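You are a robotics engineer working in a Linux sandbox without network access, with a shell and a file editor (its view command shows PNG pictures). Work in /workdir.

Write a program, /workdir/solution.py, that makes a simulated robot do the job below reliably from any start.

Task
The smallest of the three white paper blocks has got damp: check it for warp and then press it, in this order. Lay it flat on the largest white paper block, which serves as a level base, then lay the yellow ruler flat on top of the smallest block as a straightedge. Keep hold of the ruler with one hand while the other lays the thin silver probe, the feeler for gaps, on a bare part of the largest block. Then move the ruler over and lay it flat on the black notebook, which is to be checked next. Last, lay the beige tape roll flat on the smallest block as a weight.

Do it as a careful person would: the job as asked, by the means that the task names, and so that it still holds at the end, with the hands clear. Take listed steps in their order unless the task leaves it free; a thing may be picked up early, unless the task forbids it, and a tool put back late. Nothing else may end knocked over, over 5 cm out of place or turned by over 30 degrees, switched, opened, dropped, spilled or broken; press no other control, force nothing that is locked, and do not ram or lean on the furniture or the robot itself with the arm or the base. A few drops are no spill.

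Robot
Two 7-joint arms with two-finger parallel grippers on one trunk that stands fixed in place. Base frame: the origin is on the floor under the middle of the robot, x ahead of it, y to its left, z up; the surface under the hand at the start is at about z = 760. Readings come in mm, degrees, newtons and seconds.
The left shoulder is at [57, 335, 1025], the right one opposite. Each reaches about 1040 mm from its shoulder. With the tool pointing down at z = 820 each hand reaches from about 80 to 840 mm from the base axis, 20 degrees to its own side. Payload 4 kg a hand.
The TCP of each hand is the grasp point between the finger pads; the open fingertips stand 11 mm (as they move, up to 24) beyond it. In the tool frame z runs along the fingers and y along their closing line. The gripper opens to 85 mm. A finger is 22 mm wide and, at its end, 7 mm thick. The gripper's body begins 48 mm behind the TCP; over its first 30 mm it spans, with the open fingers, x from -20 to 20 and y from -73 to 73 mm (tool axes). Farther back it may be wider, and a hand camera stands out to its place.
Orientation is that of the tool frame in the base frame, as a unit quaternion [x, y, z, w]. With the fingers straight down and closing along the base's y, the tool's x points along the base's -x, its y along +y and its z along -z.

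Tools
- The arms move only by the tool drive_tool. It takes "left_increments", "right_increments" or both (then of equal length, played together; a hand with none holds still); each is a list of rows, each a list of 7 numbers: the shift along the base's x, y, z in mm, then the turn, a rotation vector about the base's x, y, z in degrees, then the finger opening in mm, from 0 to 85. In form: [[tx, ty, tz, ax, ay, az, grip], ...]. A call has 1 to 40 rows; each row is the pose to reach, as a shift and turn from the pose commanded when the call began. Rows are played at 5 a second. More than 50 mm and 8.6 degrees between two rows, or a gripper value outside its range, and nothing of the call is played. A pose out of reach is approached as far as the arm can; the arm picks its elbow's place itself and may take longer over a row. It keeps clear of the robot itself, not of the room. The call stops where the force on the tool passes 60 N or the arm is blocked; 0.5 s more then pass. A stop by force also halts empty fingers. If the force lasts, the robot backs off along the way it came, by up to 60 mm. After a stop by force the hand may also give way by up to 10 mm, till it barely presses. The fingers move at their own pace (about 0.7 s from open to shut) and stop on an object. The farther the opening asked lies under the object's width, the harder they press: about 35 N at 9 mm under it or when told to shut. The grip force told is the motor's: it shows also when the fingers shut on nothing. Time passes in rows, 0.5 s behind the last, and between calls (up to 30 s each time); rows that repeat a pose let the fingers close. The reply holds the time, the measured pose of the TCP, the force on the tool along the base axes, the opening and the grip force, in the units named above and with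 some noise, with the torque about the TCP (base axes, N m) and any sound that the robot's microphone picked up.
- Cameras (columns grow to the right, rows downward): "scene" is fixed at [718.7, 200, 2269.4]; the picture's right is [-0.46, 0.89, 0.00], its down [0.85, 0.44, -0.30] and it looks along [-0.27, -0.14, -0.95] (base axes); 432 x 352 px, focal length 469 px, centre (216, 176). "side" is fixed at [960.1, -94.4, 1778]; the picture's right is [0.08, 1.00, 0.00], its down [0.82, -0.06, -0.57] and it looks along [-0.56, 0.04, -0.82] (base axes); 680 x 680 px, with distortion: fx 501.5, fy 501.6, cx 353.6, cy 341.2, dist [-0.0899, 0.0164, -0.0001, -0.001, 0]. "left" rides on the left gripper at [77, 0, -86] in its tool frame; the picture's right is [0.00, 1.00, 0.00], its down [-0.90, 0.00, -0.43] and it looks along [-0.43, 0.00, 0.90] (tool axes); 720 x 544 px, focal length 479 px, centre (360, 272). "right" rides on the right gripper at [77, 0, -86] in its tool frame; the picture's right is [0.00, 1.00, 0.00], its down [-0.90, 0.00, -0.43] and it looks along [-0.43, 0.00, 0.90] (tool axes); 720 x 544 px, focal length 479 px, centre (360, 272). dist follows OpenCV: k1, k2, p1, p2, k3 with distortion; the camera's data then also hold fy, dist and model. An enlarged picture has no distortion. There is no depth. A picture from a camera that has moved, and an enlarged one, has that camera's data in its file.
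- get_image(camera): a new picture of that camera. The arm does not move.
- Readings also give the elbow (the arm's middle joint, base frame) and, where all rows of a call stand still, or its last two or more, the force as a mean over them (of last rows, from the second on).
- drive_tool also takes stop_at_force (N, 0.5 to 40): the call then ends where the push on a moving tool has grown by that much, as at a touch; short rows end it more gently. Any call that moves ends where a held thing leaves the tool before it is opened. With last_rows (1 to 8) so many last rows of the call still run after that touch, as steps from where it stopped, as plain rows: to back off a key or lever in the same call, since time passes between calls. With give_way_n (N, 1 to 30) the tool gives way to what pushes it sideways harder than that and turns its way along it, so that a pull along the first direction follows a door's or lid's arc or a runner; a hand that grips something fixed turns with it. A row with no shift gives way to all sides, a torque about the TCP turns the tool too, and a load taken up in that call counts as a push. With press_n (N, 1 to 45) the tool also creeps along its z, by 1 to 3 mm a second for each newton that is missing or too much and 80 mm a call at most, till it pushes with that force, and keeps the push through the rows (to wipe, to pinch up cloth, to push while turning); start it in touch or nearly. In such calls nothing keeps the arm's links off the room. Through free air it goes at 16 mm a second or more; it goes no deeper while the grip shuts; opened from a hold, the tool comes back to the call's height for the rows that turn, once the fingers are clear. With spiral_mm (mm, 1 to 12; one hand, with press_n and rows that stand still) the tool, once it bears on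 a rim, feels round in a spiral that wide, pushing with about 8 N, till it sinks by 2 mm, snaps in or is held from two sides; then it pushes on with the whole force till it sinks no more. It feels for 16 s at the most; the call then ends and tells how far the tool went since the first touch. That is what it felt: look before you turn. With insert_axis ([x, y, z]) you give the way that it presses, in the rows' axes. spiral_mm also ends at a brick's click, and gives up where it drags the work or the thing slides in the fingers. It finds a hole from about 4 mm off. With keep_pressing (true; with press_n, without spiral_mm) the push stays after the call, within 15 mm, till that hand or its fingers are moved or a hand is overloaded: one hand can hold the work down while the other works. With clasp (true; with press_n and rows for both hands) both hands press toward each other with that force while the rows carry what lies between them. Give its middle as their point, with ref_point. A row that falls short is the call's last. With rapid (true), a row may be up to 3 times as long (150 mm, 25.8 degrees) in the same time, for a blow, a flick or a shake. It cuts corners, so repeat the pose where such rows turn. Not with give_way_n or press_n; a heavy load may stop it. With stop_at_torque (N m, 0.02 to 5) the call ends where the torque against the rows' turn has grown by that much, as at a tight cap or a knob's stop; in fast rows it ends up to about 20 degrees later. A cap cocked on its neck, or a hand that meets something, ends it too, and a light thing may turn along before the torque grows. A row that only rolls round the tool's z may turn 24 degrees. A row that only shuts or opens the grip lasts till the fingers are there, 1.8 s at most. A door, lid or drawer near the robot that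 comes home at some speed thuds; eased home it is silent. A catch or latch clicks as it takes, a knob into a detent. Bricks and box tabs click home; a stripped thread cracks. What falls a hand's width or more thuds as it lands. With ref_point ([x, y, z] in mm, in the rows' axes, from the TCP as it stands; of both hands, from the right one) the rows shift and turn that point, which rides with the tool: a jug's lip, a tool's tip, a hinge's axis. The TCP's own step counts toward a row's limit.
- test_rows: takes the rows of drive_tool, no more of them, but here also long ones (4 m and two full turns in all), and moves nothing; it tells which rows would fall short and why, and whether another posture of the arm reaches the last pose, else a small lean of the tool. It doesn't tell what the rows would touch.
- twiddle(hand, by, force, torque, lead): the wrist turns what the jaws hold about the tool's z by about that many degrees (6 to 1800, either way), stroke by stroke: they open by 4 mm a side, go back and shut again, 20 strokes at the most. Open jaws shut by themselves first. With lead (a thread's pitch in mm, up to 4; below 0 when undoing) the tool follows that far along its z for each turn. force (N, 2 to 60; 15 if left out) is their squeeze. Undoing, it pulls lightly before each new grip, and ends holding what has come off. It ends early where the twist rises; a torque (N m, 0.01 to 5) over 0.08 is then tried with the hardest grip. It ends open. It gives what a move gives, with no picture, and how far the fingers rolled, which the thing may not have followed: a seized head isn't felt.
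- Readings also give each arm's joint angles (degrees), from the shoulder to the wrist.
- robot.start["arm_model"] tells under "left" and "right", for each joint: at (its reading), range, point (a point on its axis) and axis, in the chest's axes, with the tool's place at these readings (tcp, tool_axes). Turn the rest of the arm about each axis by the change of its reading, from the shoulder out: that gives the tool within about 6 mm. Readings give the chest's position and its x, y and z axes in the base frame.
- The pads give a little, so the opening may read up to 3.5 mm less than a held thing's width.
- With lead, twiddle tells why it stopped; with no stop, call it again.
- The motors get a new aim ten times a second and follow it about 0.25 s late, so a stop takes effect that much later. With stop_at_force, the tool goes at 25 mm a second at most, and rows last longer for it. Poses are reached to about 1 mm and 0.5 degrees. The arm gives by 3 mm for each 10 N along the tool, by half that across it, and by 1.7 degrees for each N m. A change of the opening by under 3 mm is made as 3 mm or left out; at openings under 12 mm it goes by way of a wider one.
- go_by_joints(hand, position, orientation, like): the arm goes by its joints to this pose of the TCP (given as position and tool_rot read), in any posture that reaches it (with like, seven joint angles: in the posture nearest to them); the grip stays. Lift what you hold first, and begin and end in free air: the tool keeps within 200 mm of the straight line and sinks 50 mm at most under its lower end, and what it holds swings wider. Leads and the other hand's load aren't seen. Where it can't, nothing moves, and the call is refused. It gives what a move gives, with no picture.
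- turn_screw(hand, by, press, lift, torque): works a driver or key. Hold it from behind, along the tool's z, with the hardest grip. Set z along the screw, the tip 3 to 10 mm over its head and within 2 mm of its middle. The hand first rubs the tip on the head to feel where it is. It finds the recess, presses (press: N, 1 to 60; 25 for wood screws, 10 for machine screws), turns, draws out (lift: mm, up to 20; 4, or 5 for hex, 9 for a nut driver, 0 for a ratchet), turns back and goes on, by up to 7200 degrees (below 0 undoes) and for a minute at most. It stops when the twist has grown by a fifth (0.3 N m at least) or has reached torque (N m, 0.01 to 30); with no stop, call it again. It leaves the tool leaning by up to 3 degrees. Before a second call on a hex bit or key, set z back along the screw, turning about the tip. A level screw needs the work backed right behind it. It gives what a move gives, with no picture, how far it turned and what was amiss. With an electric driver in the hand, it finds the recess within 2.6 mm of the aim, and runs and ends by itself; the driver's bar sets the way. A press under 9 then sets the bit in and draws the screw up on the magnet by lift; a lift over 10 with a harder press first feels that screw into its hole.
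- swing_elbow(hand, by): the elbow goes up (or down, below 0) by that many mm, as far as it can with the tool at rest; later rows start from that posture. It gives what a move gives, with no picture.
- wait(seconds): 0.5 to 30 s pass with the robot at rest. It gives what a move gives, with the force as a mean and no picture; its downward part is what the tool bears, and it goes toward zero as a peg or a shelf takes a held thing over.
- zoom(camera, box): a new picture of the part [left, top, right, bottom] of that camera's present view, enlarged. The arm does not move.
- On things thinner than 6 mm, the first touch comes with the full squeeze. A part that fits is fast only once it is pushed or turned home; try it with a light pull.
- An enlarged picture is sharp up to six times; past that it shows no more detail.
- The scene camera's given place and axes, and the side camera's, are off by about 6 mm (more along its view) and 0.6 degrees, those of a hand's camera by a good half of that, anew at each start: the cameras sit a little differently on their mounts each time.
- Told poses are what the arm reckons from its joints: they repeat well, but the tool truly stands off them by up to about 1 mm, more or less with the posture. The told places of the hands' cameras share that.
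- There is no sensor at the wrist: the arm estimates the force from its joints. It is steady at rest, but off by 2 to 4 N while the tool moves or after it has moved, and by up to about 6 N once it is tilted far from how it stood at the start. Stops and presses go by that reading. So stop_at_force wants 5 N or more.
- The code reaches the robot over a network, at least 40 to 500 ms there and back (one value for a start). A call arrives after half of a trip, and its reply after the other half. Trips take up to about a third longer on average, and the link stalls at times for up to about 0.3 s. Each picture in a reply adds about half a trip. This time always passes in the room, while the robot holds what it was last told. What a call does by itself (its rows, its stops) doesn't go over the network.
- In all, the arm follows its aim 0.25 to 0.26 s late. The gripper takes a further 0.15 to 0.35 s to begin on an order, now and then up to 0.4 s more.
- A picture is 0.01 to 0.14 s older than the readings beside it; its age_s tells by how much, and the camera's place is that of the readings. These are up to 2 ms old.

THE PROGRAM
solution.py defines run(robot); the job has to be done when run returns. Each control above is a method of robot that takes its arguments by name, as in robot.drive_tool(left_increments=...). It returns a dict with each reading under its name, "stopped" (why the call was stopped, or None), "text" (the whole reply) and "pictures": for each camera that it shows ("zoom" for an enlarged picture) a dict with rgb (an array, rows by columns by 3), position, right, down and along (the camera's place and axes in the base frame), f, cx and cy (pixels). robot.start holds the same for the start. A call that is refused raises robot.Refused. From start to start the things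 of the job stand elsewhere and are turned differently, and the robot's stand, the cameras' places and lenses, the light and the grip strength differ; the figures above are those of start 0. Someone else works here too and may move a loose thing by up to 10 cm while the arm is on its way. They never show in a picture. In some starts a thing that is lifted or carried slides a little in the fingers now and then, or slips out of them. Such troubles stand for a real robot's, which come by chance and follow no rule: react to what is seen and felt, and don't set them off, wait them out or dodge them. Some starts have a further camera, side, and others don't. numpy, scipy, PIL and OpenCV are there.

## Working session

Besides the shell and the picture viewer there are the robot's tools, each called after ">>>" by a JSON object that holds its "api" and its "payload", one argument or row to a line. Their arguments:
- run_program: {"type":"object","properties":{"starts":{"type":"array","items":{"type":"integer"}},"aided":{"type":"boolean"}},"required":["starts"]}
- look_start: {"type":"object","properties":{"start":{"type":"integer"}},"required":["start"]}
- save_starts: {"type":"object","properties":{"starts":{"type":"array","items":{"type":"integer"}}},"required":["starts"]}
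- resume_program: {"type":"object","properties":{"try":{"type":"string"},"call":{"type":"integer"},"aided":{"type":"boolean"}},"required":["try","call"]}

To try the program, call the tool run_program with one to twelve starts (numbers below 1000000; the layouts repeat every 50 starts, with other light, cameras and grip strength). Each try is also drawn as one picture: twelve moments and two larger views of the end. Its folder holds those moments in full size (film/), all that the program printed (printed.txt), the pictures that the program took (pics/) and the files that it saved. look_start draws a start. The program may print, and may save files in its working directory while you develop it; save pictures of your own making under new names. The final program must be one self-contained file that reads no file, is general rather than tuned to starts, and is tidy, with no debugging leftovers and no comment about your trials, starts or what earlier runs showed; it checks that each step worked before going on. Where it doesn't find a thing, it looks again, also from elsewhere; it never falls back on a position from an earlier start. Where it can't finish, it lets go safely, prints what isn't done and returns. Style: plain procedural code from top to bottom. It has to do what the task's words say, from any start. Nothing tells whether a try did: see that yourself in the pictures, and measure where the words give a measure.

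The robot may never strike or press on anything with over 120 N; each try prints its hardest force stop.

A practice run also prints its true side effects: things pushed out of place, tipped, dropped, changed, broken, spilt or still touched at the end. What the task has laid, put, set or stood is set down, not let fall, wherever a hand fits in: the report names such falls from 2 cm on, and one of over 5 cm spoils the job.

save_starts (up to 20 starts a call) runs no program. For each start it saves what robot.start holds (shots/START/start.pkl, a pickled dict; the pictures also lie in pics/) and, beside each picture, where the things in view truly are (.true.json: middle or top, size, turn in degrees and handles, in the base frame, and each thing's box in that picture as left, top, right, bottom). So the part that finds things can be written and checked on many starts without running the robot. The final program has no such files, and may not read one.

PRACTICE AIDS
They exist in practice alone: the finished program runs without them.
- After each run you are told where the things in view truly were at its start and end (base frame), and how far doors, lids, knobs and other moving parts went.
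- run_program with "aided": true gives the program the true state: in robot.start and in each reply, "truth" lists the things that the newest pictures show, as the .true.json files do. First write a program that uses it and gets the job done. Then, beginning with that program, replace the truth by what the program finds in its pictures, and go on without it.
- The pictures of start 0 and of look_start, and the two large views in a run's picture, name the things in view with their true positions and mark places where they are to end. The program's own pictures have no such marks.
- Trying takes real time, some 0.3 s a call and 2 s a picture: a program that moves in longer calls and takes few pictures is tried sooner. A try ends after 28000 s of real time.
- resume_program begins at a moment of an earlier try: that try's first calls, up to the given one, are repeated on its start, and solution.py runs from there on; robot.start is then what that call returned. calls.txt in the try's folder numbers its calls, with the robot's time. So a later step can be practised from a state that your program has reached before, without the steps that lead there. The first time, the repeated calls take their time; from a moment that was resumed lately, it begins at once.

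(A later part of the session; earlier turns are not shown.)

```bash
cd /workdir && cat src/d_look.py
```

```text
# ----------------------------------------------------------------- looking

def lookout_pose(hand, point, turn=0.0, height=LOOKOUT):
    """A pose from which the hand's camera has this point of the table in the clear part of its view."""
    yaw = bearing(point - SHOULDER[hand][:2]) + SIDE[hand] * (10.0 + turn)
    pose = (at_height(point - (0.3 * height - 77.0) * heading(yaw), TABLE + height - 86.0), yaw, 0.0)
    outward = heading(bearing(pose[0][:2] - SHOULDER[hand][:2]))
    for _ in range(40):
        if not in_reach(hand, pose):
            pose[0][:2] -= 10.0 * outward * np.sign(np.linalg.norm(pose[0][:2] - SHOULDER[hand][:2]) - 300.0)
    return pose


def survey(job, hands, farther=0.0):
    """Views of the whole near part of the desk, from the hands named."""
    views = []
    for x, y, yaw in ((380.0, 150.0, -10.0), (480.0, 190.0, 90.0), (380.0, 520.0, 25.0)):
        job.grip.update(dict.fromkeys(hands, OPEN))
        travel(job, {hand: (np.array([x + farther, y * SIDE[hand], TABLE + 370.0]), yaw * SIDE[hand], 0.0) for hand in hands})
        views += [take_view(job, hand) for hand in hands]
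    return views


def find(job, hand, name):
    """Look for a thing from high up: where it should be, then from other sides, then all over the desk."""
    job.grip[hand] = OPEN
    last, views = job.places[name][:2] if name in job.places else job.hunch[name], []
    for shift, turn, height in ((0.0, 0.0, LOOKOUT), (0.0, 80.0, LOOKOUT), (-70.0, 30.0, 300.0), (70.0, 0.0, 300.0)):
        travel(job, {hand: lookout_pose(hand, last + [shift, 0.0], turn, height)})
        views.append(take_view(job, hand))
        if recognise(job, name, views[-1:], last) or (len(views) > 1 and recognise(job, name, views, last)):
            update_map(job, views)
            return
    hands = [other for other in SIDE if not holds(job, other)]
    views = survey(job, hands, farther=70.0)
    if not recognise(job, name, views):
        raise RuntimeError(f"the {name} is not to be found")
    update_map(job, views)
    for other in hands:
        park(job, other)


def shift_load(job, hand, point, rise=0.0):
    """Bring the middle of the load over a point, at carrying height or somewhat above it."""
    if job.held[hand] == "small block":
        place = job.places["small block"]
        clasp_move(job, at_height(point - place[:2], CLASP_CARRY + rise - place[3]))
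    else:
        tcp, yaw, lean = carry_pose(job, hand, point, job.yaw[hand])
        travel(job, {hand: (tcp + [0.0, 0.0, rise], yaw, lean)})


def find_under_load(job, hand, name):
    """Look for a thing from several places at carrying height, and from high up only if that fails."""
    hands = list(SIDE) if job.held[hand] == "small block" else [hand]
    last, views = job.places[name][:2], []
    frame = np.array([*last, job.yaw[hand]])
    for along, aside, rise in ((90, -50, 0), (90, 50, 0), (0, 80, 0), (-70, 50, 0), (-70, -50, 0), (0, -80, 0), (60, 0, 220)):
        shift_load(job, hand, to_base(frame, (along, aside)), rise)
        if not holds(job, hand):
            return
        views += [take_view(job, looking) for looking in hands]
        if rise:
            found = recognise(job, name, views[-len(hands):], last) or recognise(job, name, views, last)
            shift_load(job, hand, last)
        else:
            found = recognise(job, name, views, last, in_part=True)
        if found:
            return
    raise RuntimeError(f"the {name} is not to be found")


def still_there(job, name, *hands):
    """Take a close look from where the hands stand: is the thing where it was?"""
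    return confirm(job, name, [take_view(job, hand) for hand in hands])


def locate(job, hand, *names):
    """Look down on things where they should be, the lowest first, and search for any that is not there."""
    job.grip[hand] = OPEN
    travel(job, {hand: lookout_pose(hand, np.mean([job.places[name][:2] for name in names], axis=0), height=380.0)})
    views = [take_view(job, hand)]
    for name in names:
        if not confirm(job, name, views, least_seen=0.3):
            find(job, hand, name)
```

```bash
cd /workdir && cat src/e_job.py
```

```text
# -------------------------------------------------------- choosing the grips

def pinch(name, along, aside, opening, turn=0.0):
    """A one-handed grip: its middle and yaw in the thing's axes, and the room that the fingers need."""
    fingers = np.vstack([patch(-12, 12, opening / 2, opening / 2 + 13), patch(-12, 12, -opening / 2 - 13, -opening / 2)])
    middle = to_base(np.array([0.0, 0.0, turn]), [along, aside])
    return SimpleNamespace(middle=middle, turn=turn, opening=opening, cost=0.0,
                           fingers=to_base(np.array([*middle, turn]), fingers))


def grips_on(name):
    """All the ways to take a thing, each with a cost for being off balance or a tight fit."""
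    length, width, _ = SIZE[name]
    grips = []
    if name == "small block":
        for turn, half in ((0.0, length / 2), (90.0, width / 2)):
            for aside in (0.0, -12.0, 12.0):
                grip = SimpleNamespace(middle=aside * heading(turn + 90), turn=turn, half=half, cost=abs(aside) / 4)
                fingers = np.vstack([patch(half + 4, half + 26, -12, 12), patch(-half - 26, -half - 4, -12, 12)])
                grip.fingers = to_base(np.array([*grip.middle, turn]), fingers)
                grips.append(grip)
    elif name == "tape":
        for turn in np.arange(0.0, 360.0, 20.0):
            grips.append(pinch(name, 0.0, (width - TAPE_WALL) / 2, TAPE_WALL + 18.0, turn))
    else:
        for along in (0.0, -12.0, 12.0, -24.0, 24.0):
            for play, aside in ((6.0, 0.0), (4.0, 0.0), (4.0, -1.5), (4.0, 1.5)):
                grips.append(pinch(name, along, aside, width + 2 * play))
                grips[-1].cost = abs(along) / 8 + (6.0 - play) / 2 + abs(aside) / 2
    return grips


def pinch_pose(hand, place, grip, z):
    point = to_base(place, grip.middle)
    return at_height(point, z + tip_length(grip.opening)), easy_yaw(hand, point, place[2] + grip.turn), 0.0


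def clasp_poses(middle, line, half, z):
    """Both shut hands leaning in on a block, their tips half its span from its middle and at height z."""
    poses = {}
    for hand, side in SIDE.items():
        yaw, lean = line - 90.0, -side * CLASP_LEAN
        inner, outer = attitude(yaw, lean).apply([[0.0, -7.0 * side, 24.0], [0.0, 7.0 * side, 24.0]])
        poses[hand] = (at_height(middle + side * half * heading(line) - inner[:2], z - outer[2]), yaw, lean)
    return poses


def clasp_line(place, grip):
    """The direction from the right hand to the left one."""
    return 105.0 + wrap(place[2] + grip.turn - 105.0, 180.0)


def grip_merit(job, hand, name, place, grip, room):
    """Room for the fingers less the grip's cost; under zero the grip is of no use."""
    free = clearance(room, to_base(place, grip.fingers))
    cost = grip.cost
    if name == "small block":
        line = clasp_line(place, grip)
        poses = clasp_poses(to_base(place, grip.middle), line, grip.half + 12.0, place[3])
        if not 45.0 < line < 150.0 or not all(in_reach(side, pose) for side, pose in poses.items()):
            return -100.0
        cost += abs(line - 100.0) / 15
    else:
        pose = pinch_pose(hand, place, grip, HOVER)
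        if not in_reach(hand, pose):
            return -100.0
        if name == "tape":
            cost += abs(wrap(bearing(pose[0][:2] - place[:2]) + 130.0)) / 30
    return 20.0 + min(free, 8.0) - cost if free >= 1.0 else free - 1.0 - cost / 10


def best_grip(job, hand, name, place, room):
    grips = grips_on(name)
    merits = [grip_merit(job, hand, name, place, grip, room) for grip in grips]
    return max(merits), grips[int(np.argmax(merits))]


def slide_free(job, hand, name, room):
    """Press a thing that is hemmed in with the shut fingertips, and slide it to where it can be taken."""
    place = job.places[name]
    length, width, _ = SIZE[name]
    body = to_base(place, patch(-length / 2, length / 2, -width / 2, width / 2, step=6.0))
    least = min(2.0, clearance(room, body) - 1.0)
    choices = []
    for way in heading(place[2] + np.arange(0.0, 360.0, 30.0)).T:
        for distance in (8.0, 16.0, 24.0, 36.0, 48.0, 64.0):
            shifted = place + [*(distance * way), 0.0, 0.0]
            if clearance(room, body + distance * way) < least or clearance(job.mat, to_base(shifted, patch(-15, 15, -15, 15))) == 0:
                break
            choices.append((best_grip(job, hand, name, shifted, room)[0] - distance / 10, *(distance * way)))
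    if not choices or max(choices)[0] < 0.0:
        return False
    shift = np.array(max(choices)[1:])
    job.grip[hand] = 0.0
    above = (at_height(place[:2], HOVER + tip_length(0.0)), easy_yaw(hand, place, place[2] + 90.0), 0.0)
    if travel(job, {hand: above}) and still_there(job, name, hand):
        if abs(touch_down(job, hand, top_of(job, name)) - top_of(job, name)) < 3.0:
            shares = [0.0, 0.0, 0.0, *np.linspace(0.0, 1.0, int(np.linalg.norm(shift) / 4) + 2)]
            drive(job, {hand: [[*(share * shift), 0, 0, 0, 0, 0] for share in shares]}, press_n=8.0)
            job.places[name] = place + [*shift, 0.0, 0.0]
        move(job, {hand: at_level(job, hand, HOVER)}, step=15.0)
    return True


def choose_grip(job, hand, name):
    """The best grip on a thing, after sliding it clear of its neighbours if need be."""
    for slides_left in (2, 1, 0):
        room = room_around(job, name, job.places[name][3])
        merit, grip = best_grip(job, hand, name, job.places[name], room)
        if merit > 0.0 or name == "tape" or not slides_left or not slide_free(job, hand, name, room):
            break
        find(job, hand, name)
    if merit <= -100.0:
        raise RuntimeError(f"the {name} is out of reach")
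    return grip


# ------------------------------------------------------ carrying in one hand

def shut_on(job, hand, name, surface):
    """Shut the fingers on a thing; on a thin one with their tips bearing lightly on the surface beside it."""
    level = surface + (4.0 if name == "tape" else -1.0)
    drive(job, {hand: [[0, 0, level + tip_length(grip_width(name)) - position(job, hand)[2], 0, 0, 0, job.grip[hand]]]})
    set_grip(job, hand, max(0.0, grip_width(name) - 12.0))
    take_load(job, hand, name)
    seat = job.seat[hand]
    seat[3] = surface - tip_height(job, hand)
    if name == "tape":
        seat[:2] = 0.0, np.sign(seat[1]) * (SIZE[name][1] - TAPE_WALL) / 2
    else:
        seat[1:3] = 0.0, 180.0 * np.round(seat[2] / 180.0)


def try_pinch(job, hand, name, grip):
    """Come down round a thing, feel for the surface, see that it is between the fingers, and lift it."""
    job.grip[hand] = grip.opening
    if not (travel(job, {hand: pinch_pose(hand, job.places[name], grip, HOVER)}) and still_there(job, name, hand)):
        return False
    place = job.places[name]
    if not move(job, {hand: pinch_pose(hand, place, grip, max(CARRY, top_of(job, name) + 15.0))}, step=15.0):
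        return False
    surface = touch_down(job, hand, place[3])
    if surface > place[3] + 2.5:
        print(f"The fingers met something beside the {name}.")
        return False
    if not still_there(job, name, hand):
        return False
    shut_on(job, hand, name, surface)
    if holds(job, hand):
        move(job, {hand: at_level(job, hand, CARRY - job.seat[hand][3])}, step=8.0)
    return holds(job, hand) == name


def pick_up(job, hand, name):
    for _ in range(TRIES):
        if try_pinch(job, hand, name, choose_grip(job, hand, name)):
            return
        job.grip[hand] = max(job.grip[hand], grip_width(name) + 8.0)
        move(job, {hand: at_level(job, hand, max(HOVER, tip_height(job, hand)))}, step=15.0)
        find(job, hand, name)
    raise RuntimeError(f"the {name} could not be picked up")


def carry_pose(job, hand, point, yaw, lean=0.0):
    """The pose that carries the middle of the hand's load over a point."""
    seat = job.seat[hand]
    tips = at_height(point - to_base(np.array([0.0, 0.0, yaw]), seat[:2]), CARRY - seat[3])
    return tips - attitude(yaw, lean).apply([0.0, 0.0, tip_length(gap(job, hand))]), yaw, lean


def lay_on(job, hand, base, plan):
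    """Carry the load to where plan says on the base and lower it till it rests, keeping the grip.

    False if either hand lost its load on the way.
    """
    loads = list(job.held.values())
    for _ in range(TRIES):
        arrived = travel(job, {hand: plan(job)})
        if [holds(job, other) for other in SIDE] != loads:
            return False
        if still_there(job, base, hand):
            expected = top_of(job, base) - job.seat[hand][3]
            sag = 14.0 if job.held[hand] == "tape" else 5.0
            if arrived and travel(job, {hand: plan(job)}) and -5.0 < touch_down(job, hand, expected) - expected < sag:
                if holds(job, hand) and still_there(job, base, hand):
                    return True
            elif holds(job, hand):
                print(f"The {job.held[hand]} did not come to rest on the {base}.")
        if [holds(job, other) for other in SIDE] != loads:
            return False
        find_under_load(job, hand, base)
        if not holds(job, hand):
            return False
    raise RuntimeError(f"the {job.held[hand]} could not be laid on the {base}")


# ---------------------------------------------------------- where things go

def probe_spot(job, way):
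    return job.places["large block"][:2] + (SIZE["large block"][0] / 2 - 32.0) * heading(way)


def small_block_goal(job, grip):
    """Place for the small block: square on the large one, at the end that leaves the other to the right hand."""
    large = job.places["large block"]
    axis = 80.0 + wrap(large[2] - 80.0, 180.0)
    if not in_reach("right", (at_height(probe_spot(job, axis + 180.0), CARRY), 0.0, 0.0)):
        axis += 180.0
    line = 92.0 + wrap(axis - 92.0, 90.0)
    lengthwise = abs(wrap(line - grip.turn - axis, 180.0)) < 45.0
    return np.array([*(large[:2] + (40.0 if lengthwise else 50.0) * heading(axis)), line - grip.turn])


def bare_end(job):
    """The direction from the small block to the roomier end of the large one."""
    large = job.places["large block"]
    return large[2] + (180.0 if to_thing(large, job.places["small block"][:2])[0] > 0.0 else 0.0)


def ruler_on_block(job):
    way = bare_end(job)
    point = job.places["small block"][:2] - 6.0 * heading(way)
    return carry_pose(job, "left", point, easy_yaw("left", point, way + 90.0))


def probe_on_block(job):
    """Across the large block's bare end, with the right hand leaning away from the left one."""
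    way = bare_end(job)
    point = probe_spot(job, way)
    yaw = easy_yaw("right", point, way + 90.0)
    point = point - NEEDLE / 2 * heading(yaw + job.seat["right"][2])
    poses = [carry_pose(job, "right", point, yaw, lean * np.sign(wrap(yaw - way))) for lean in (10.0, 5.0, 0.0)]
    return next((pose for pose in poses if in_reach("right", pose)), poses[-1])


def ruler_on_notebook(job):
    """Along the notebook, off its spiral, and with the ends clear of the things around it."""
    notebook = job.places["notebook"]
    room = room_around(job, "notebook", top_of(job, "notebook"))
    length, width, _ = SIZE["ruler"]
    body = patch(-length / 2, length / 2, -width / 2, width / 2)
    choices = []
    for turn in (0.0, -10.0, 10.0, -20.0, 20.0):
        for along in (0.0, -12.0, 12.0, -24.0, 24.0):
            place = np.array([*to_base(notebook, [along, 0.0]), notebook[2] + turn])
            choices.append((min(clearance(room, to_base(place, body)), 15.0) - abs(turn) / 4 - abs(along) / 4, *place))
    point, yaw = np.array(max(choices)[1:3]), max(choices)[3]
    return carry_pose(job, "left", point, easy_yaw("left", point, yaw))


def tape_on_block(job):
    point = job.places["small block"][:2]
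    return carry_pose(job, "right", point, easy_yaw("right", point, job.yaw["right"], 360.0))


# --------------------------------------------------- carrying in both hands

def clasp_move(job, shift, turn=0.0, step=10.0, settle=2):
    """Shift and turn the small block, which the hands press between them."""
    count = int(np.clip(np.ceil(max(np.linalg.norm(shift) / step, abs(turn) / 2.5)), 1, 40 - settle))
    shares = [0.5 - 0.5 * np.cos(np.pi * min(1.0, (row + 1) / count)) for row in range(count + settle)]
    rows = [[*(share * np.asarray(shift)), 0.0, 0.0, share * turn, 0.0] for share in shares]
    middle = (position(job, "left") - position(job, "right")) / 2
    drive(job, {"left": rows, "right": rows}, clasp=True, press_n=CLASP_FORCE, ref_point=middle.tolist())


def unclasp(job):
    """Set the small block down if it is still held, ease both hands off sideways and lift them."""
    if holds(job, "right"):
        place = job.places["small block"]
        clasp_move(job, [0.0, 0.0, support_under(job, "small block", place) - 1.0 - place[3]], step=3.0)
        drop_load(job, "right")
    way = at_height(heading(bearing(position(job, "left") - position(job, "right"))), 0.0)
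    drive(job, {hand: [[*(side * out * way), 0, 0, 0, 0] for out in range(4, 25, 4)] for hand, side in SIDE.items()})
    move(job, {hand: at_level(job, hand, HOVER) for hand in SIDE}, step=15.0)


def try_clasp(job, grip):
    """Bring the shut hands down on two sides of the small block, press it between them and lift it."""
    job.grip.update(left=0.0, right=0.0)
    place = job.places["small block"]
    if not travel(job, clasp_poses(to_base(place, grip.middle), clasp_line(place, grip), grip.half + 5.0, HOVER)):
        return False
    if not still_there(job, "small block", "left", "right"):
        return False
    place = job.places["small block"]
    middle, line = to_base(place, grip.middle), clasp_line(place, grip)
    move(job, clasp_poses(middle, line, grip.half + 4.0, place[3] + 28.0), step=15.0)
    beside = clasp_poses(middle, line, grip.half + 4.0, place[3] + 1.5)
    for _ in range(3):
        if move(job, beside, step=3.0, stop_at_force=7.0):
            break
    if any(position(job, hand)[2] > pose[0][2] + 2.0 for hand, pose in beside.items()):
        print("A hand met something beside the small block.")
        return False
    if not still_there(job, "small block", "left", "right"):
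        return False
    job.clasp_span = 2 * grip.half
    clasp_move(job, np.zeros(3), settle=14)
    take_load(job, "right", "small block")
    if holds(job, "right"):
        clasp_move(job, [0.0, 0.0, CLASP_CARRY - job.places["small block"][3]], step=4.0)
    if not holds(job, "right"):
        unclasp(job)
    return job.held["right"] is not None


def carry_to_large_block(job, grip):
    """Bring the clasped block over its place, and see that the large block is still under it."""
    seen = False
    for _ in range(2 * TRIES):
        goal, place = small_block_goal(job, grip), job.places["small block"]
        shift, turn = goal[:2] - place[:2], wrap(goal[2] - place[2], 180.0)
        if np.linalg.norm(shift) > 4.0 or abs(turn) > 2.5:
            clasp_move(job, at_height(shift, 0.0), turn)
            seen = seen and np.linalg.norm(shift) < 20.0
        elif seen:
            return
        else:
            seen = still_there(job, "large block", "left", "right")
            if not seen:
                find_under_load(job, "right", "large block")
        if not holds(job, "right"):
            return


# ---------------------------------------------------------------- the steps

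def small_block_is_laid(job):
    corners = to_base(job.places["small block"], footprint("small block"))
    along = to_thing(job.places["large block"], corners)[:, 0]
    bare = SIZE["large block"][0] / 2 - min(along.max(), -along.min())
    return depth_in(job, corners, "large block").min() > 1.0 and bare > 75.0


def probe_is_laid(job):
    points = to_base(job.places["probe"], patch(-SIZE["probe"][0] / 2, SIZE["probe"][0] / 2 + NEEDLE, 0.0, 0.0))
    return depth_in(job, points, "large block").min() > 0.0 and depth_in(job, points, "small block").max() < -6.0


def ruler_is_laid(job):
    return depth_in(job, job.places["ruler"][:2], "notebook") > 40.0


def tape_is_laid(job):
    return depth_in(job, job.places["tape"][:2], "small block") > 35.0


def lay_small_block(job):
    """The block is wider than a gripper opens, so both hands carry it between them."""
    for _ in range(TRIES):
        if small_block_is_laid(job):
            return
        grip = choose_grip(job, "right", "small block")
        if try_clasp(job, grip):
            carry_to_large_block(job, grip)
            unclasp(job)
        travel(job, {hand: at_level(job, hand, HOVER) for hand in SIDE})
        park(job, "left")
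        locate(job, "right", "large block", "small block")
    raise RuntimeError("the small block could not be laid on the large one")


def hold_ruler_on_block(job, regrip):
    """Lay the ruler on the small block and keep it pressed there. A ruler taken up askew is let lie flat first."""
    if not lay_on(job, "left", "small block", ruler_on_block):
        return False
    if regrip:
        drop_load(job, "left")
        set_grip(job, "left", grip_width("ruler") + 8.0)
        surface = touch_down(job, "left", top_of(job, "small block"))
        shut_on(job, "left", "ruler", surface)
    drive(job, {"left": [[0, 0, -1.5, 0, 0, 0, job.grip["left"]]]})
    return holds(job, "left") == "ruler"


def check_for_warp(job):
    """Hold the ruler on the small block with the left hand while the right one lays the probe."""
    ruler_picks = 0
    for _ in range(TRIES + 2):
        if not holds(job, "right"):
            park(job, "left")
            pick_up(job, "right", "probe")
        park(job, "right")
        if not holds(job, "left"):
            pick_up(job, "left", "ruler")
            ruler_picks += 1
        if not (holds(job, "right") and hold_ruler_on_block(job, regrip=ruler_picks > 1)):
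            continue
        if holds(job, "right") and lay_on(job, "right", "large block", probe_on_block) and holds(job, "left"):
            let_go(job, "right", CARRY + 6.0)
            laid = holds(job, "left") and still_there(job, "probe", "right") and probe_is_laid(job)
            park(job, "right")
            if laid:
                return
        elif not holds(job, "right"):
            park(job, "right")
    raise RuntimeError("the probe could not be laid while the ruler was held")


def move_onto(job, hand, name, base, plan, is_laid):
    """Lay a thing on a base, let go, and see that it lies there."""
    for _ in range(TRIES):
        if not holds(job, hand):
            pick_up(job, hand, name)
        laid = lay_on(job, hand, base, plan)
        if laid:
            let_go(job, hand)
        locate(job, hand, base, name)
        if laid and is_laid(job):
            park(job, hand)
            return
    raise RuntimeError(f"the {name} could not be laid on the {base}")


def give_up(job):
    """Set down whatever is held where it is, and take the hands away."""
    if holds(job, "right") == "small block":
        unclasp(job)
    for hand in SIDE:
        if holds(job, hand):
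            touch_down(job, hand, TABLE)
            let_go(job, hand)
    for hand in SIDE:
        park(job, hand)


def run(robot):
    job = SimpleNamespace(
        robot=robot, now=robot.start, places={}, hunch={}, false_alarms=dict.fromkeys(SIZE, 0), seat={}, clasp_span=0.0,
        clutter=np.ones(grid(MAP_BOX, 1.0).shape[:2], np.uint8), mat=None,
        mount={hand: np.zeros(6) for hand in SIDE}, grip=dict.fromkeys(SIDE, OPEN),
        yaw=dict.fromkeys(SIDE, 0.0), held=dict.fromkeys(SIDE))
    steps = ["lay the small block on the large one", "hold the ruler on it and lay the probe",
             "lay the ruler on the notebook", "lay the tape on the small block"]
    done = 0
    try:
        for hand in SIDE:
            if job.now[hand + "_joint angles"][6] < 0.0:
                unwind(job, hand)
        views = survey(job, list(SIDE))
        outline_desk(job, views)
        calibrate(job, views)
        missing = [name for name in SIZE if not recognise(job, name, views)]
        update_map(job, views)
        for name in missing:
            hand = "left" if job.hunch[name][1] > 0.0 else "right"
            find(job, hand, name)
            park(job, hand)

        for _ in range(3):
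            done = 0
            lay_small_block(job)
            done = 1
            check_for_warp(job)
            done = 2
            move_onto(job, "left", "ruler", "notebook", ruler_on_notebook, ruler_is_laid)
            locate(job, "right", "large block", "small block", "probe")
            if small_block_is_laid(job) and probe_is_laid(job):
                break
        else:
            raise RuntimeError("the small block or the probe does not stay on the large block")
        done = 3
        move_onto(job, "right", "tape", "small block", tape_on_block, tape_is_laid)
        print("Done.")
    except (RuntimeError, robot.Refused) as reason:
        print(f"Stopped: {reason}. Not done: {'; '.join(steps[done:])}.")
        give_up(job)
```

```bash
cd /workdir && cat src/h_log.py src/h_truth.py src/x_exp.py && cat dev.py summ.py vv.py && ls runs | tail -40
```

```text
# ======== development harness ========
import pickle, sys, time, builtins, traceback
DEV={'truth':{}, 'n':0, 'views':[], 'calls':[], 'last':{}}
TNAME={'large block':'large paper block','small block':'postcard block','notebook':'notebook','ruler':'ruler','probe':'stirring probe','tape':'masking tape'}
_log=open('log.txt','w')
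def log(*a):
    builtins.print(*a,file=_log,flush=True)
def print(*a):
    log('PRINT',*a); builtins.print(*a)
def tplace(name,t):
    yaw=t['yaw']+(90 if name=='notebook' else 0); c=np.array(t['centre'][:2],float)
    if name=='probe': c=c-22*heading(yaw)
    return np.array([*c,yaw,t['centre'][2]-{'large block':5,'small block':5,'notebook':6,'ruler':1.4,'probe':3.6,'tape':12.4}[name]])
def _truth(r):
    for t in r.get('truth') or []:
        if t['name'] in TNAME.values():
            o=DEV['truth'].get(t['name'])
            if o and (np.linalg.norm(np.array(o['centre'])-t['centre'])>1.5 or abs(o['tilt']-t['tilt'])>1 or abs(wrap(o['yaw']-t['yaw']))>1.5):
                log('        >>',t['name'],t['centre'],t['yaw'],'tilt',t['tilt'])
            DEV['truth'][t['name']]=t
_drive=drive
def drive(job,rows,**o):
    s=_drive(job,rows,**o); r=job.now; DEV['n']+=1
    who=[f.name for f in traceback.extract_stack()[:-1] if f.name not in('move','travel','drive','w')][-1]
    log(f"    {DEV['n']} t{r['time']} {who}",*[f"|{h[0]} {r[h+'_position']} y{job.yaw[h]:.0f} F{r[h+'_contact_force']} g{r[h+'_finger_gap']}" +f" j{r[h+'_joint angles'][6]:.0f}" for h in rows],
        (s or '').replace('the force on the tool changed by as much as was asked','touch').split('; the commanded')[0], *[l for l in r['text'].splitlines() if any(k in l for k in ('short','sound','heard','thud'))])
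    _truth(r); return s
_take=take_view
def take_view(job,hand):
    g=job.robot.get_image; box={}
    class P:
        def get_image(self,**k): box['r']=g(**k); return box['r']
    rb=job.robot; job.robot=P()
    try: v=_take(job,hand)
    finally: job.robot=rb
    DEV['n']+=1; _truth(box['r']); p=box['r']['pictures'][hand]
    who=[f.name for f in traceback.extract_stack()[:-1] if f.name not in('w','<listcomp>')][-3:]
    rec=dict(hand=hand,pic={k:(cv2.imencode('.png',np.asarray(x))[1] if k=='rgb' else x) for k,x in p.items()},now={k:x for k,x in job.now.items() if k not in('pictures','truth','text')},
             held=dict(job.held),truth=dict(DEV['truth']),who=who,places={k:x.copy() for k,x in job.places.items()},subject=DEV.get('subject'),mount=job.mount[hand].copy())
    v.index=len(DEV['views']); DEV['views'].append(rec); log('    view',v.index,hand,who[-1],DEV.get('subject'))
    return v
_fp=fit_place; FITS=[]
def fit_place(*a):
    f=_fp(*a); FITS.append(f); return f
def _fitinfo(job,n,views,fn):
    f=max(FITS,key=lambda fit: fit.agree ** 2 * min(fit.seen, 0.8)) if FITS else None; FITS.clear()
    return '' if f is None else f'seen {f.seen:.2f} agree {f.agree:.2f} worst {f.worst:.2f} pin {int(f.pinned)} at {np.round(f.place).tolist()}'
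DEV['fit']=_fitinfo
def _wrap(fn):
    f=globals()[fn]
    def w(job,*a,**k):
        names=[x for x in a if isinstance(x,str) and x in SIZE]
        if names: DEV['subject']=names[0]
        quiet=fn in('confirm','recognise','choose_grip','still_there')
        if not quiet: log(fn,*[x for x in a if isinstance(x,str)])
        if fn in('confirm','recognise'): FITS.clear()
        before={n:p.copy() for n,p in job.places.items()}; t0=time.process_time(); r=f(job,*a,**k)
        if fn in('confirm','recognise','recognise_all'):
            for n in (names or SIZE):
                t=DEV['truth'].get(TNAME[n]); p=job.places.get(n)
                e=None if t is None or p is None else p-tplace(n,t)
                if e is not None: e[2]=0 if n=='tape' else wrap(e[2],360 if n=='probe' else 180)
                log('  ',fn,n,bool(r) if names else n in r,None if p is None else np.round(p,1).tolist(),'ERR',None if e is None else np.round(e,1).tolist(),f'cpu {time.process_time()-t0:.1f}',DEV['fit'](job,n,a[1],fn))
            DEV['calls'].append(dict(fn=fn,name=names[0],views=[v.index for v in a[1]],before=before,ok=r,args=a[2:],kw=k,truth=dict(DEV['truth'])))
        elif fn=='calibrate': pickle.dump((job.mount,job.mat),open('cal.pkl','wb')); log('   mounts',np.round(job.mount['left'],1),np.round(job.mount['right'],1),f'cpu {time.process_time()-t0:.1f}')
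        elif fn=='choose_grip':
            log('   grip',names[0],'mid',np.round(r.middle,1),'turn',r.turn,'open',getattr(r,'opening',None),'free',round(float(clearance(room_around(job,names[0],job.places[names[0]][3]),to_base(job.places[names[0]],r.fingers))),1))
        elif fn in('try_pinch','try_clasp','lay_on','slide_free'): log('  ->',fn,r)
        return r
    globals()[fn]=w
for _f in 'survey calibrate find find_under_load unwind locate still_there confirm recognise choose_grip slide_free try_pinch pick_up lay_on try_clasp move_onto give_up'.split(): _wrap(_f)
_run=run
def run(robot):
    _truth(robot.start); DEV['t0']=dict(DEV['truth'])
    try: _run(robot)
    finally:
        pickle.dump(DEV['views'],open('views.pkl','wb')); pickle.dump(DEV['calls'],open('calls.pkl','wb'))

def from_truth(job,name):
    t=DEV['truth'].get(TNAME[name])
    if t is None: return None
    p=tplace(name,t); p[3]=support_under(job,name,p); return p
def recognise(job,name,views,near=None):
    p=from_truth(job,name)
    if any(job.held.values()) and near is not None and len(views)<(6 if job.held['right']=='small block' else 4) and views[-1].origin[2]<950: return False
    if p is not None: job.places[name]=p
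    return p is not None
def calibrate(job,views): pass
def confirm(job,name,views,least_seen=0):
    p=from_truth(job,name)
    ok=np.linalg.norm(p[:2]-job.places[name][:2])<8
    if ok: job.places[name]=p
    return ok
def run(robot):
    job = SimpleNamespace(robot=robot, now=robot.start, places={}, seat={}, 
        mount={hand: np.zeros(6) for hand in SIDE}, grip=dict.fromkeys(SIDE, OPEN),
        yaw=dict.fromkeys(SIDE, 0.0), held=dict.fromkeys(SIDE))
    _truth(robot.start)
    h='left'
    def tr():
        _truth(robot.get_image(camera=h)); return DEV['truth']['ruler']
    pl=tplace('ruler',DEV['truth']['ruler']); home=pl.copy(); yaw0=easy_yaw(h,pl,pl[2])
    lean=0
    for lv,ask,still in [(-1,22,1),(-1,22,0),(-5,22,0),(-5,31,0),(-5,32.5,0),(-10,31,0),(-5,31,1),(-1,31,0),(-5,0,0)]:
        job.grip[h]=44
        yaw=easy_yaw(h,pl,pl[2])
        travel(job,{h:(at_height(pl[:2],900),yaw,0)})
        t0=tr(); pl=tplace('ruler',t0); yaw=easy_yaw(h,pl,pl[2])
        if t0['tilt']>1 or pl[3]>761.5: print('not flat'); break
        travel(job,{h:(at_height(pl[:2],800),yaw,lean)})
        s=touch_down(job,h,760)
        drive(job, {h: [[0, 0, s+lv + tip_length(34) - position(job, h)[2], 0, 0, 0, job.grip[h]]]})
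        set_grip(job,h,ask)
        g1,z1,f1,gf=gap(job,h),position(job,h)[2],job.now['left_contact_force'][2],job.now['left_grip_force']
        move(job,{h:at_level(job,h,775)},step=8); z=position(job,h)[2]; t1=job.now['time']; n=0
        for n in range(36):
            if still:
                job.now=robot.wait(seconds=1)
                if gap(job,h)<33: break
                continue
            d=(25,0) if n%2 else (-15,20)
            if not move(job,{h:(at_height(home[:2]+d,z),yaw0+(0 if n%2 else 8),lean)},step=25) or gap(job,h)<33: break
        ok=gap(job,h)>33
        print(f'lv {lv} ask {ask} still {still}: surf {s:.1f} z {z1} Fz {f1} gap {g1} gf {gf} -> {"HELD" if ok else "lost"} {job.now["time"]-t1:.0f}s')
        if ok: move(job,{h:(at_height(home[:2],z),yaw0,0)},step=25); touch_down(job,h,760)
        set_grip(job,h,44); move(job,{h:at_level(job,h,800)},step=15); pl=tplace('ruler',tr())
import pickle,glob,os,numpy as np,cv2,time
from types import SimpleNamespace
G={}
exec(''.join(open('src/'+f).read() for f in ('a_head.py','b_sight.py','c_find.py')),G)
globals().update({k:v for k,v in G.items() if not k.startswith('__')})
TNAME={'large block':'large paper block','small block':'postcard block','notebook':'notebook','ruler':'ruler','probe':'stirring probe','tape':'masking tape'}
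def tplace(name,t):
    yaw=t['yaw']+(90 if name=='notebook' else 0); c=np.array(t['centre'][:2],float)
    if name=='probe': c=c-22*heading(yaw)
    return np.array([*c,yaw,t['centre'][2]-{'large block':5,'small block':5,'notebook':6,'ruler':1.4,'probe':3.4,'tape':12.4}[name]])
def tplaces(tr): return {n:tplace(n,tr[t]) for n,t in TNAME.items() if t in tr}
def newjob(): return SimpleNamespace(places={},hunch={},false_alarms=dict.fromkeys(SIZE,0),mount={h:np.zeros(6) for h in SIDE},held=dict.fromkeys(SIDE),clasping=False,clutter=np.ones(grid(MAP_BOX,1.0).shape[:2],np.uint8),mat=None)
def mkview(job,rec):
    p=dict(rec['pic'])
    if p['rgb'].ndim<3: p['rgb']=cv2.imdecode(p['rgb'],1)
    job.now=rec['now']; job.held=dict(rec['held']); job.clasping=rec.get('clasping',False)
    job.places={**job.places,**{n:tplaces(rec['truth'])[n] for n in job.held.values() if n}}
    job.robot=SimpleNamespace(get_image=lambda camera:{'pictures':{camera:p}})
    return take_view(job,rec['hand'])
def shot(i):
    from common import load,truth
    s=load(i); return [dict(hand=h,pic=s['pictures'][h],now=s,held=dict.fromkeys(SIDE),truth=truth(i)) for h in SIDE]
def runviews(d): return pickle.load(open(d+'/views.pkl','rb'))
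def draw(view,name,fit,k,size=360,like=True):
    """crop round a fit: picture with rim marks, and the likeness"""
    e=fit.edges[k]; pts,nr=rim(name); P=project(view,at_height(to_base(fit.place,pts),fit.place[3]+outline_height(name)))
    lo=np.clip(P.min(0)-25,0,[719,543]); hi=np.clip(P.max(0)+25,0,[720,544]); c=(lo+hi)/2; h=max((hi-lo).max()/2,30); s=size/(2*h)
    M=np.array([[s,0,size/2-s*c[0]],[0,s,size/2-s*c[1]]])
    im=cv2.warpAffine(view.rgb,M,(size,size)).astype(np.uint8); L=cv2.warpAffine(view.likeness[name.split()[-1]],M,(size,size)); L=cv2.cvtColor(cv2.normalize(L,None,0,255,cv2.NORM_MINMAX).astype(np.uint8),cv2.COLOR_GRAY2RGB)
    for p,n,sh,a in zip(P,project(view,at_height(to_base(fit.place,pts+nr*3*h/150*(view.origin[2]-760)/450),fit.place[3]+outline_height(name))),fit.S[k],fit.A[k]):
        q=(M@[*n,1]).astype(int).tolist(); cv2.circle(im,q,1,(0,255,0) if a>0.5 else (255,0,0) if sh else (0,0,255),-1)
    return np.hstack([im,L]) if like else im
def grid_out(ims,cols,out='v/s.png'):
    ims=list(ims)
    while len(ims)%cols: ims.append(np.zeros_like(ims[0]))
    cv2.imwrite(out,np.vstack([np.hstack(ims[i:i+cols]) for i in range(0,len(ims),cols)])[...,::-1])
def loadrun(d):
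    d=d if d.startswith('runs') else 'runs/'+d
    R=runviews(d); job=newjob(); job.mount,job.mat=pickle.load(open(d+'/cal.pkl','rb')); return R,job

_fit=G['fit_place']; FITS=[]
def fit_place(job,name,views,*a):
    f=_fit(job,name,views,*a); sl=SLACK.get(name,1.6); f.edges=[find_edges(job,v,name,f.place,sl+2.5) for v in views]
    f.S=np.array([e.shown for e in f.edges]); f.A=np.array([e.found&(np.abs(e.offset-np.clip(np.median(np.r_[e.offset[e.found],0]),-1.8,1.8))<sl) for e in f.edges]); f.score=0; f.swell=0
    FITS.append(f); job.fits=FITS; return f
G['fit_place']=fit_place
_rec=G['recognise']; _con=G['confirm']
def recognise(*a,**k): FITS.clear(); return _rec(*a,**k)
def confirm(*a,**k): FITS.clear(); return _con(*a,**k)
import sys,glob,re,os
# summary of the last N runs: notable lines only
n=int(sys.argv[1]); ds=sorted(glob.glob('runs/*'),key=lambda d:(int(os.path.basename(d).split('_')[0]),))[-n:]
for d in ds:
    if not os.path.exists(d+'/log.txt'): print('==',d,'no log'); continue
    L=open(d+'/log.txt').read().splitlines(); print('==',d,len(L))
    for i,l in enumerate(L):
        bad=any(k in l for k in ('PRINT','False','slide_free','give_up','short','sound','thud')) or ('stopped' in l and not l.rstrip().endswith('touch')) or l.startswith('find')
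        m=re.search(r'free (-?[\d.]+)',l)
        if m and float(m.group(1))<5: bad=True
        m=re.search(r'ERR \[(.*)\]',l)
        if m:
            e=[abs(float(x)) for x in m.group(1).split(',')]
            if max(e[:2])>float(os.environ.get('TOL',4)) or e[2]>2 or e[3]>3: bad=True
        if bad and 'PRINT Done' not in l: print('  ',i,l.strip()[:200])
import pickle,sys,cv2,numpy as np,glob
def rgb(v): return cv2.imdecode(v['pic']['rgb'],1)
def sheet(ims,cols,out,scale=1.0):
    ims=[cv2.resize(i,None,fx=scale,fy=scale,interpolation=cv2.INTER_AREA) if scale!=1 else i for i in ims]
    while len(ims)%cols: ims.append(np.zeros_like(ims[0]))
    cv2.imwrite(out,np.vstack([np.hstack(ims[i:i+cols]) for i in range(0,len(ims),cols)])[...,::-1])
if __name__=='__main__':
    d='runs/'+sys.argv[1]; V=pickle.load(open(d+'/views.pkl','rb'))
    if len(sys.argv)==2:
        for i,v in enumerate(V): print(i,v['hand'],v['who'],v['subject'],v['held'])
    else:
        idx=[int(a) for a in sys.argv[3:]]; ims=[]
        for i in idx:
            im=rgb(V[i]).copy(); cv2.putText(im,f"{i} {V[i]['subject']}",(5,25),0,0.8,(255,0,255),2); ims.append(im)
        sheet(ims,min(len(ims),3 if len(ims)>4 else 2),'v/s.png',float(sys.argv[2]))
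003_start0
004_start0
005_start0
006_start0
007_start1
007_start11
007_start15
007_start23
007_start6
008_start15
008_start3
009_start20
010_start10
010_start12
010_start2
010_start20
010_start25
010_start27
010_start3
010_start8
011_start50
011_start51
011_start52
011_start53
011_start54
011_start55
011_start56
011_start57
012_start103
012_start3
012_start53
013_start103
013_start153
013_start3
013_start53
```

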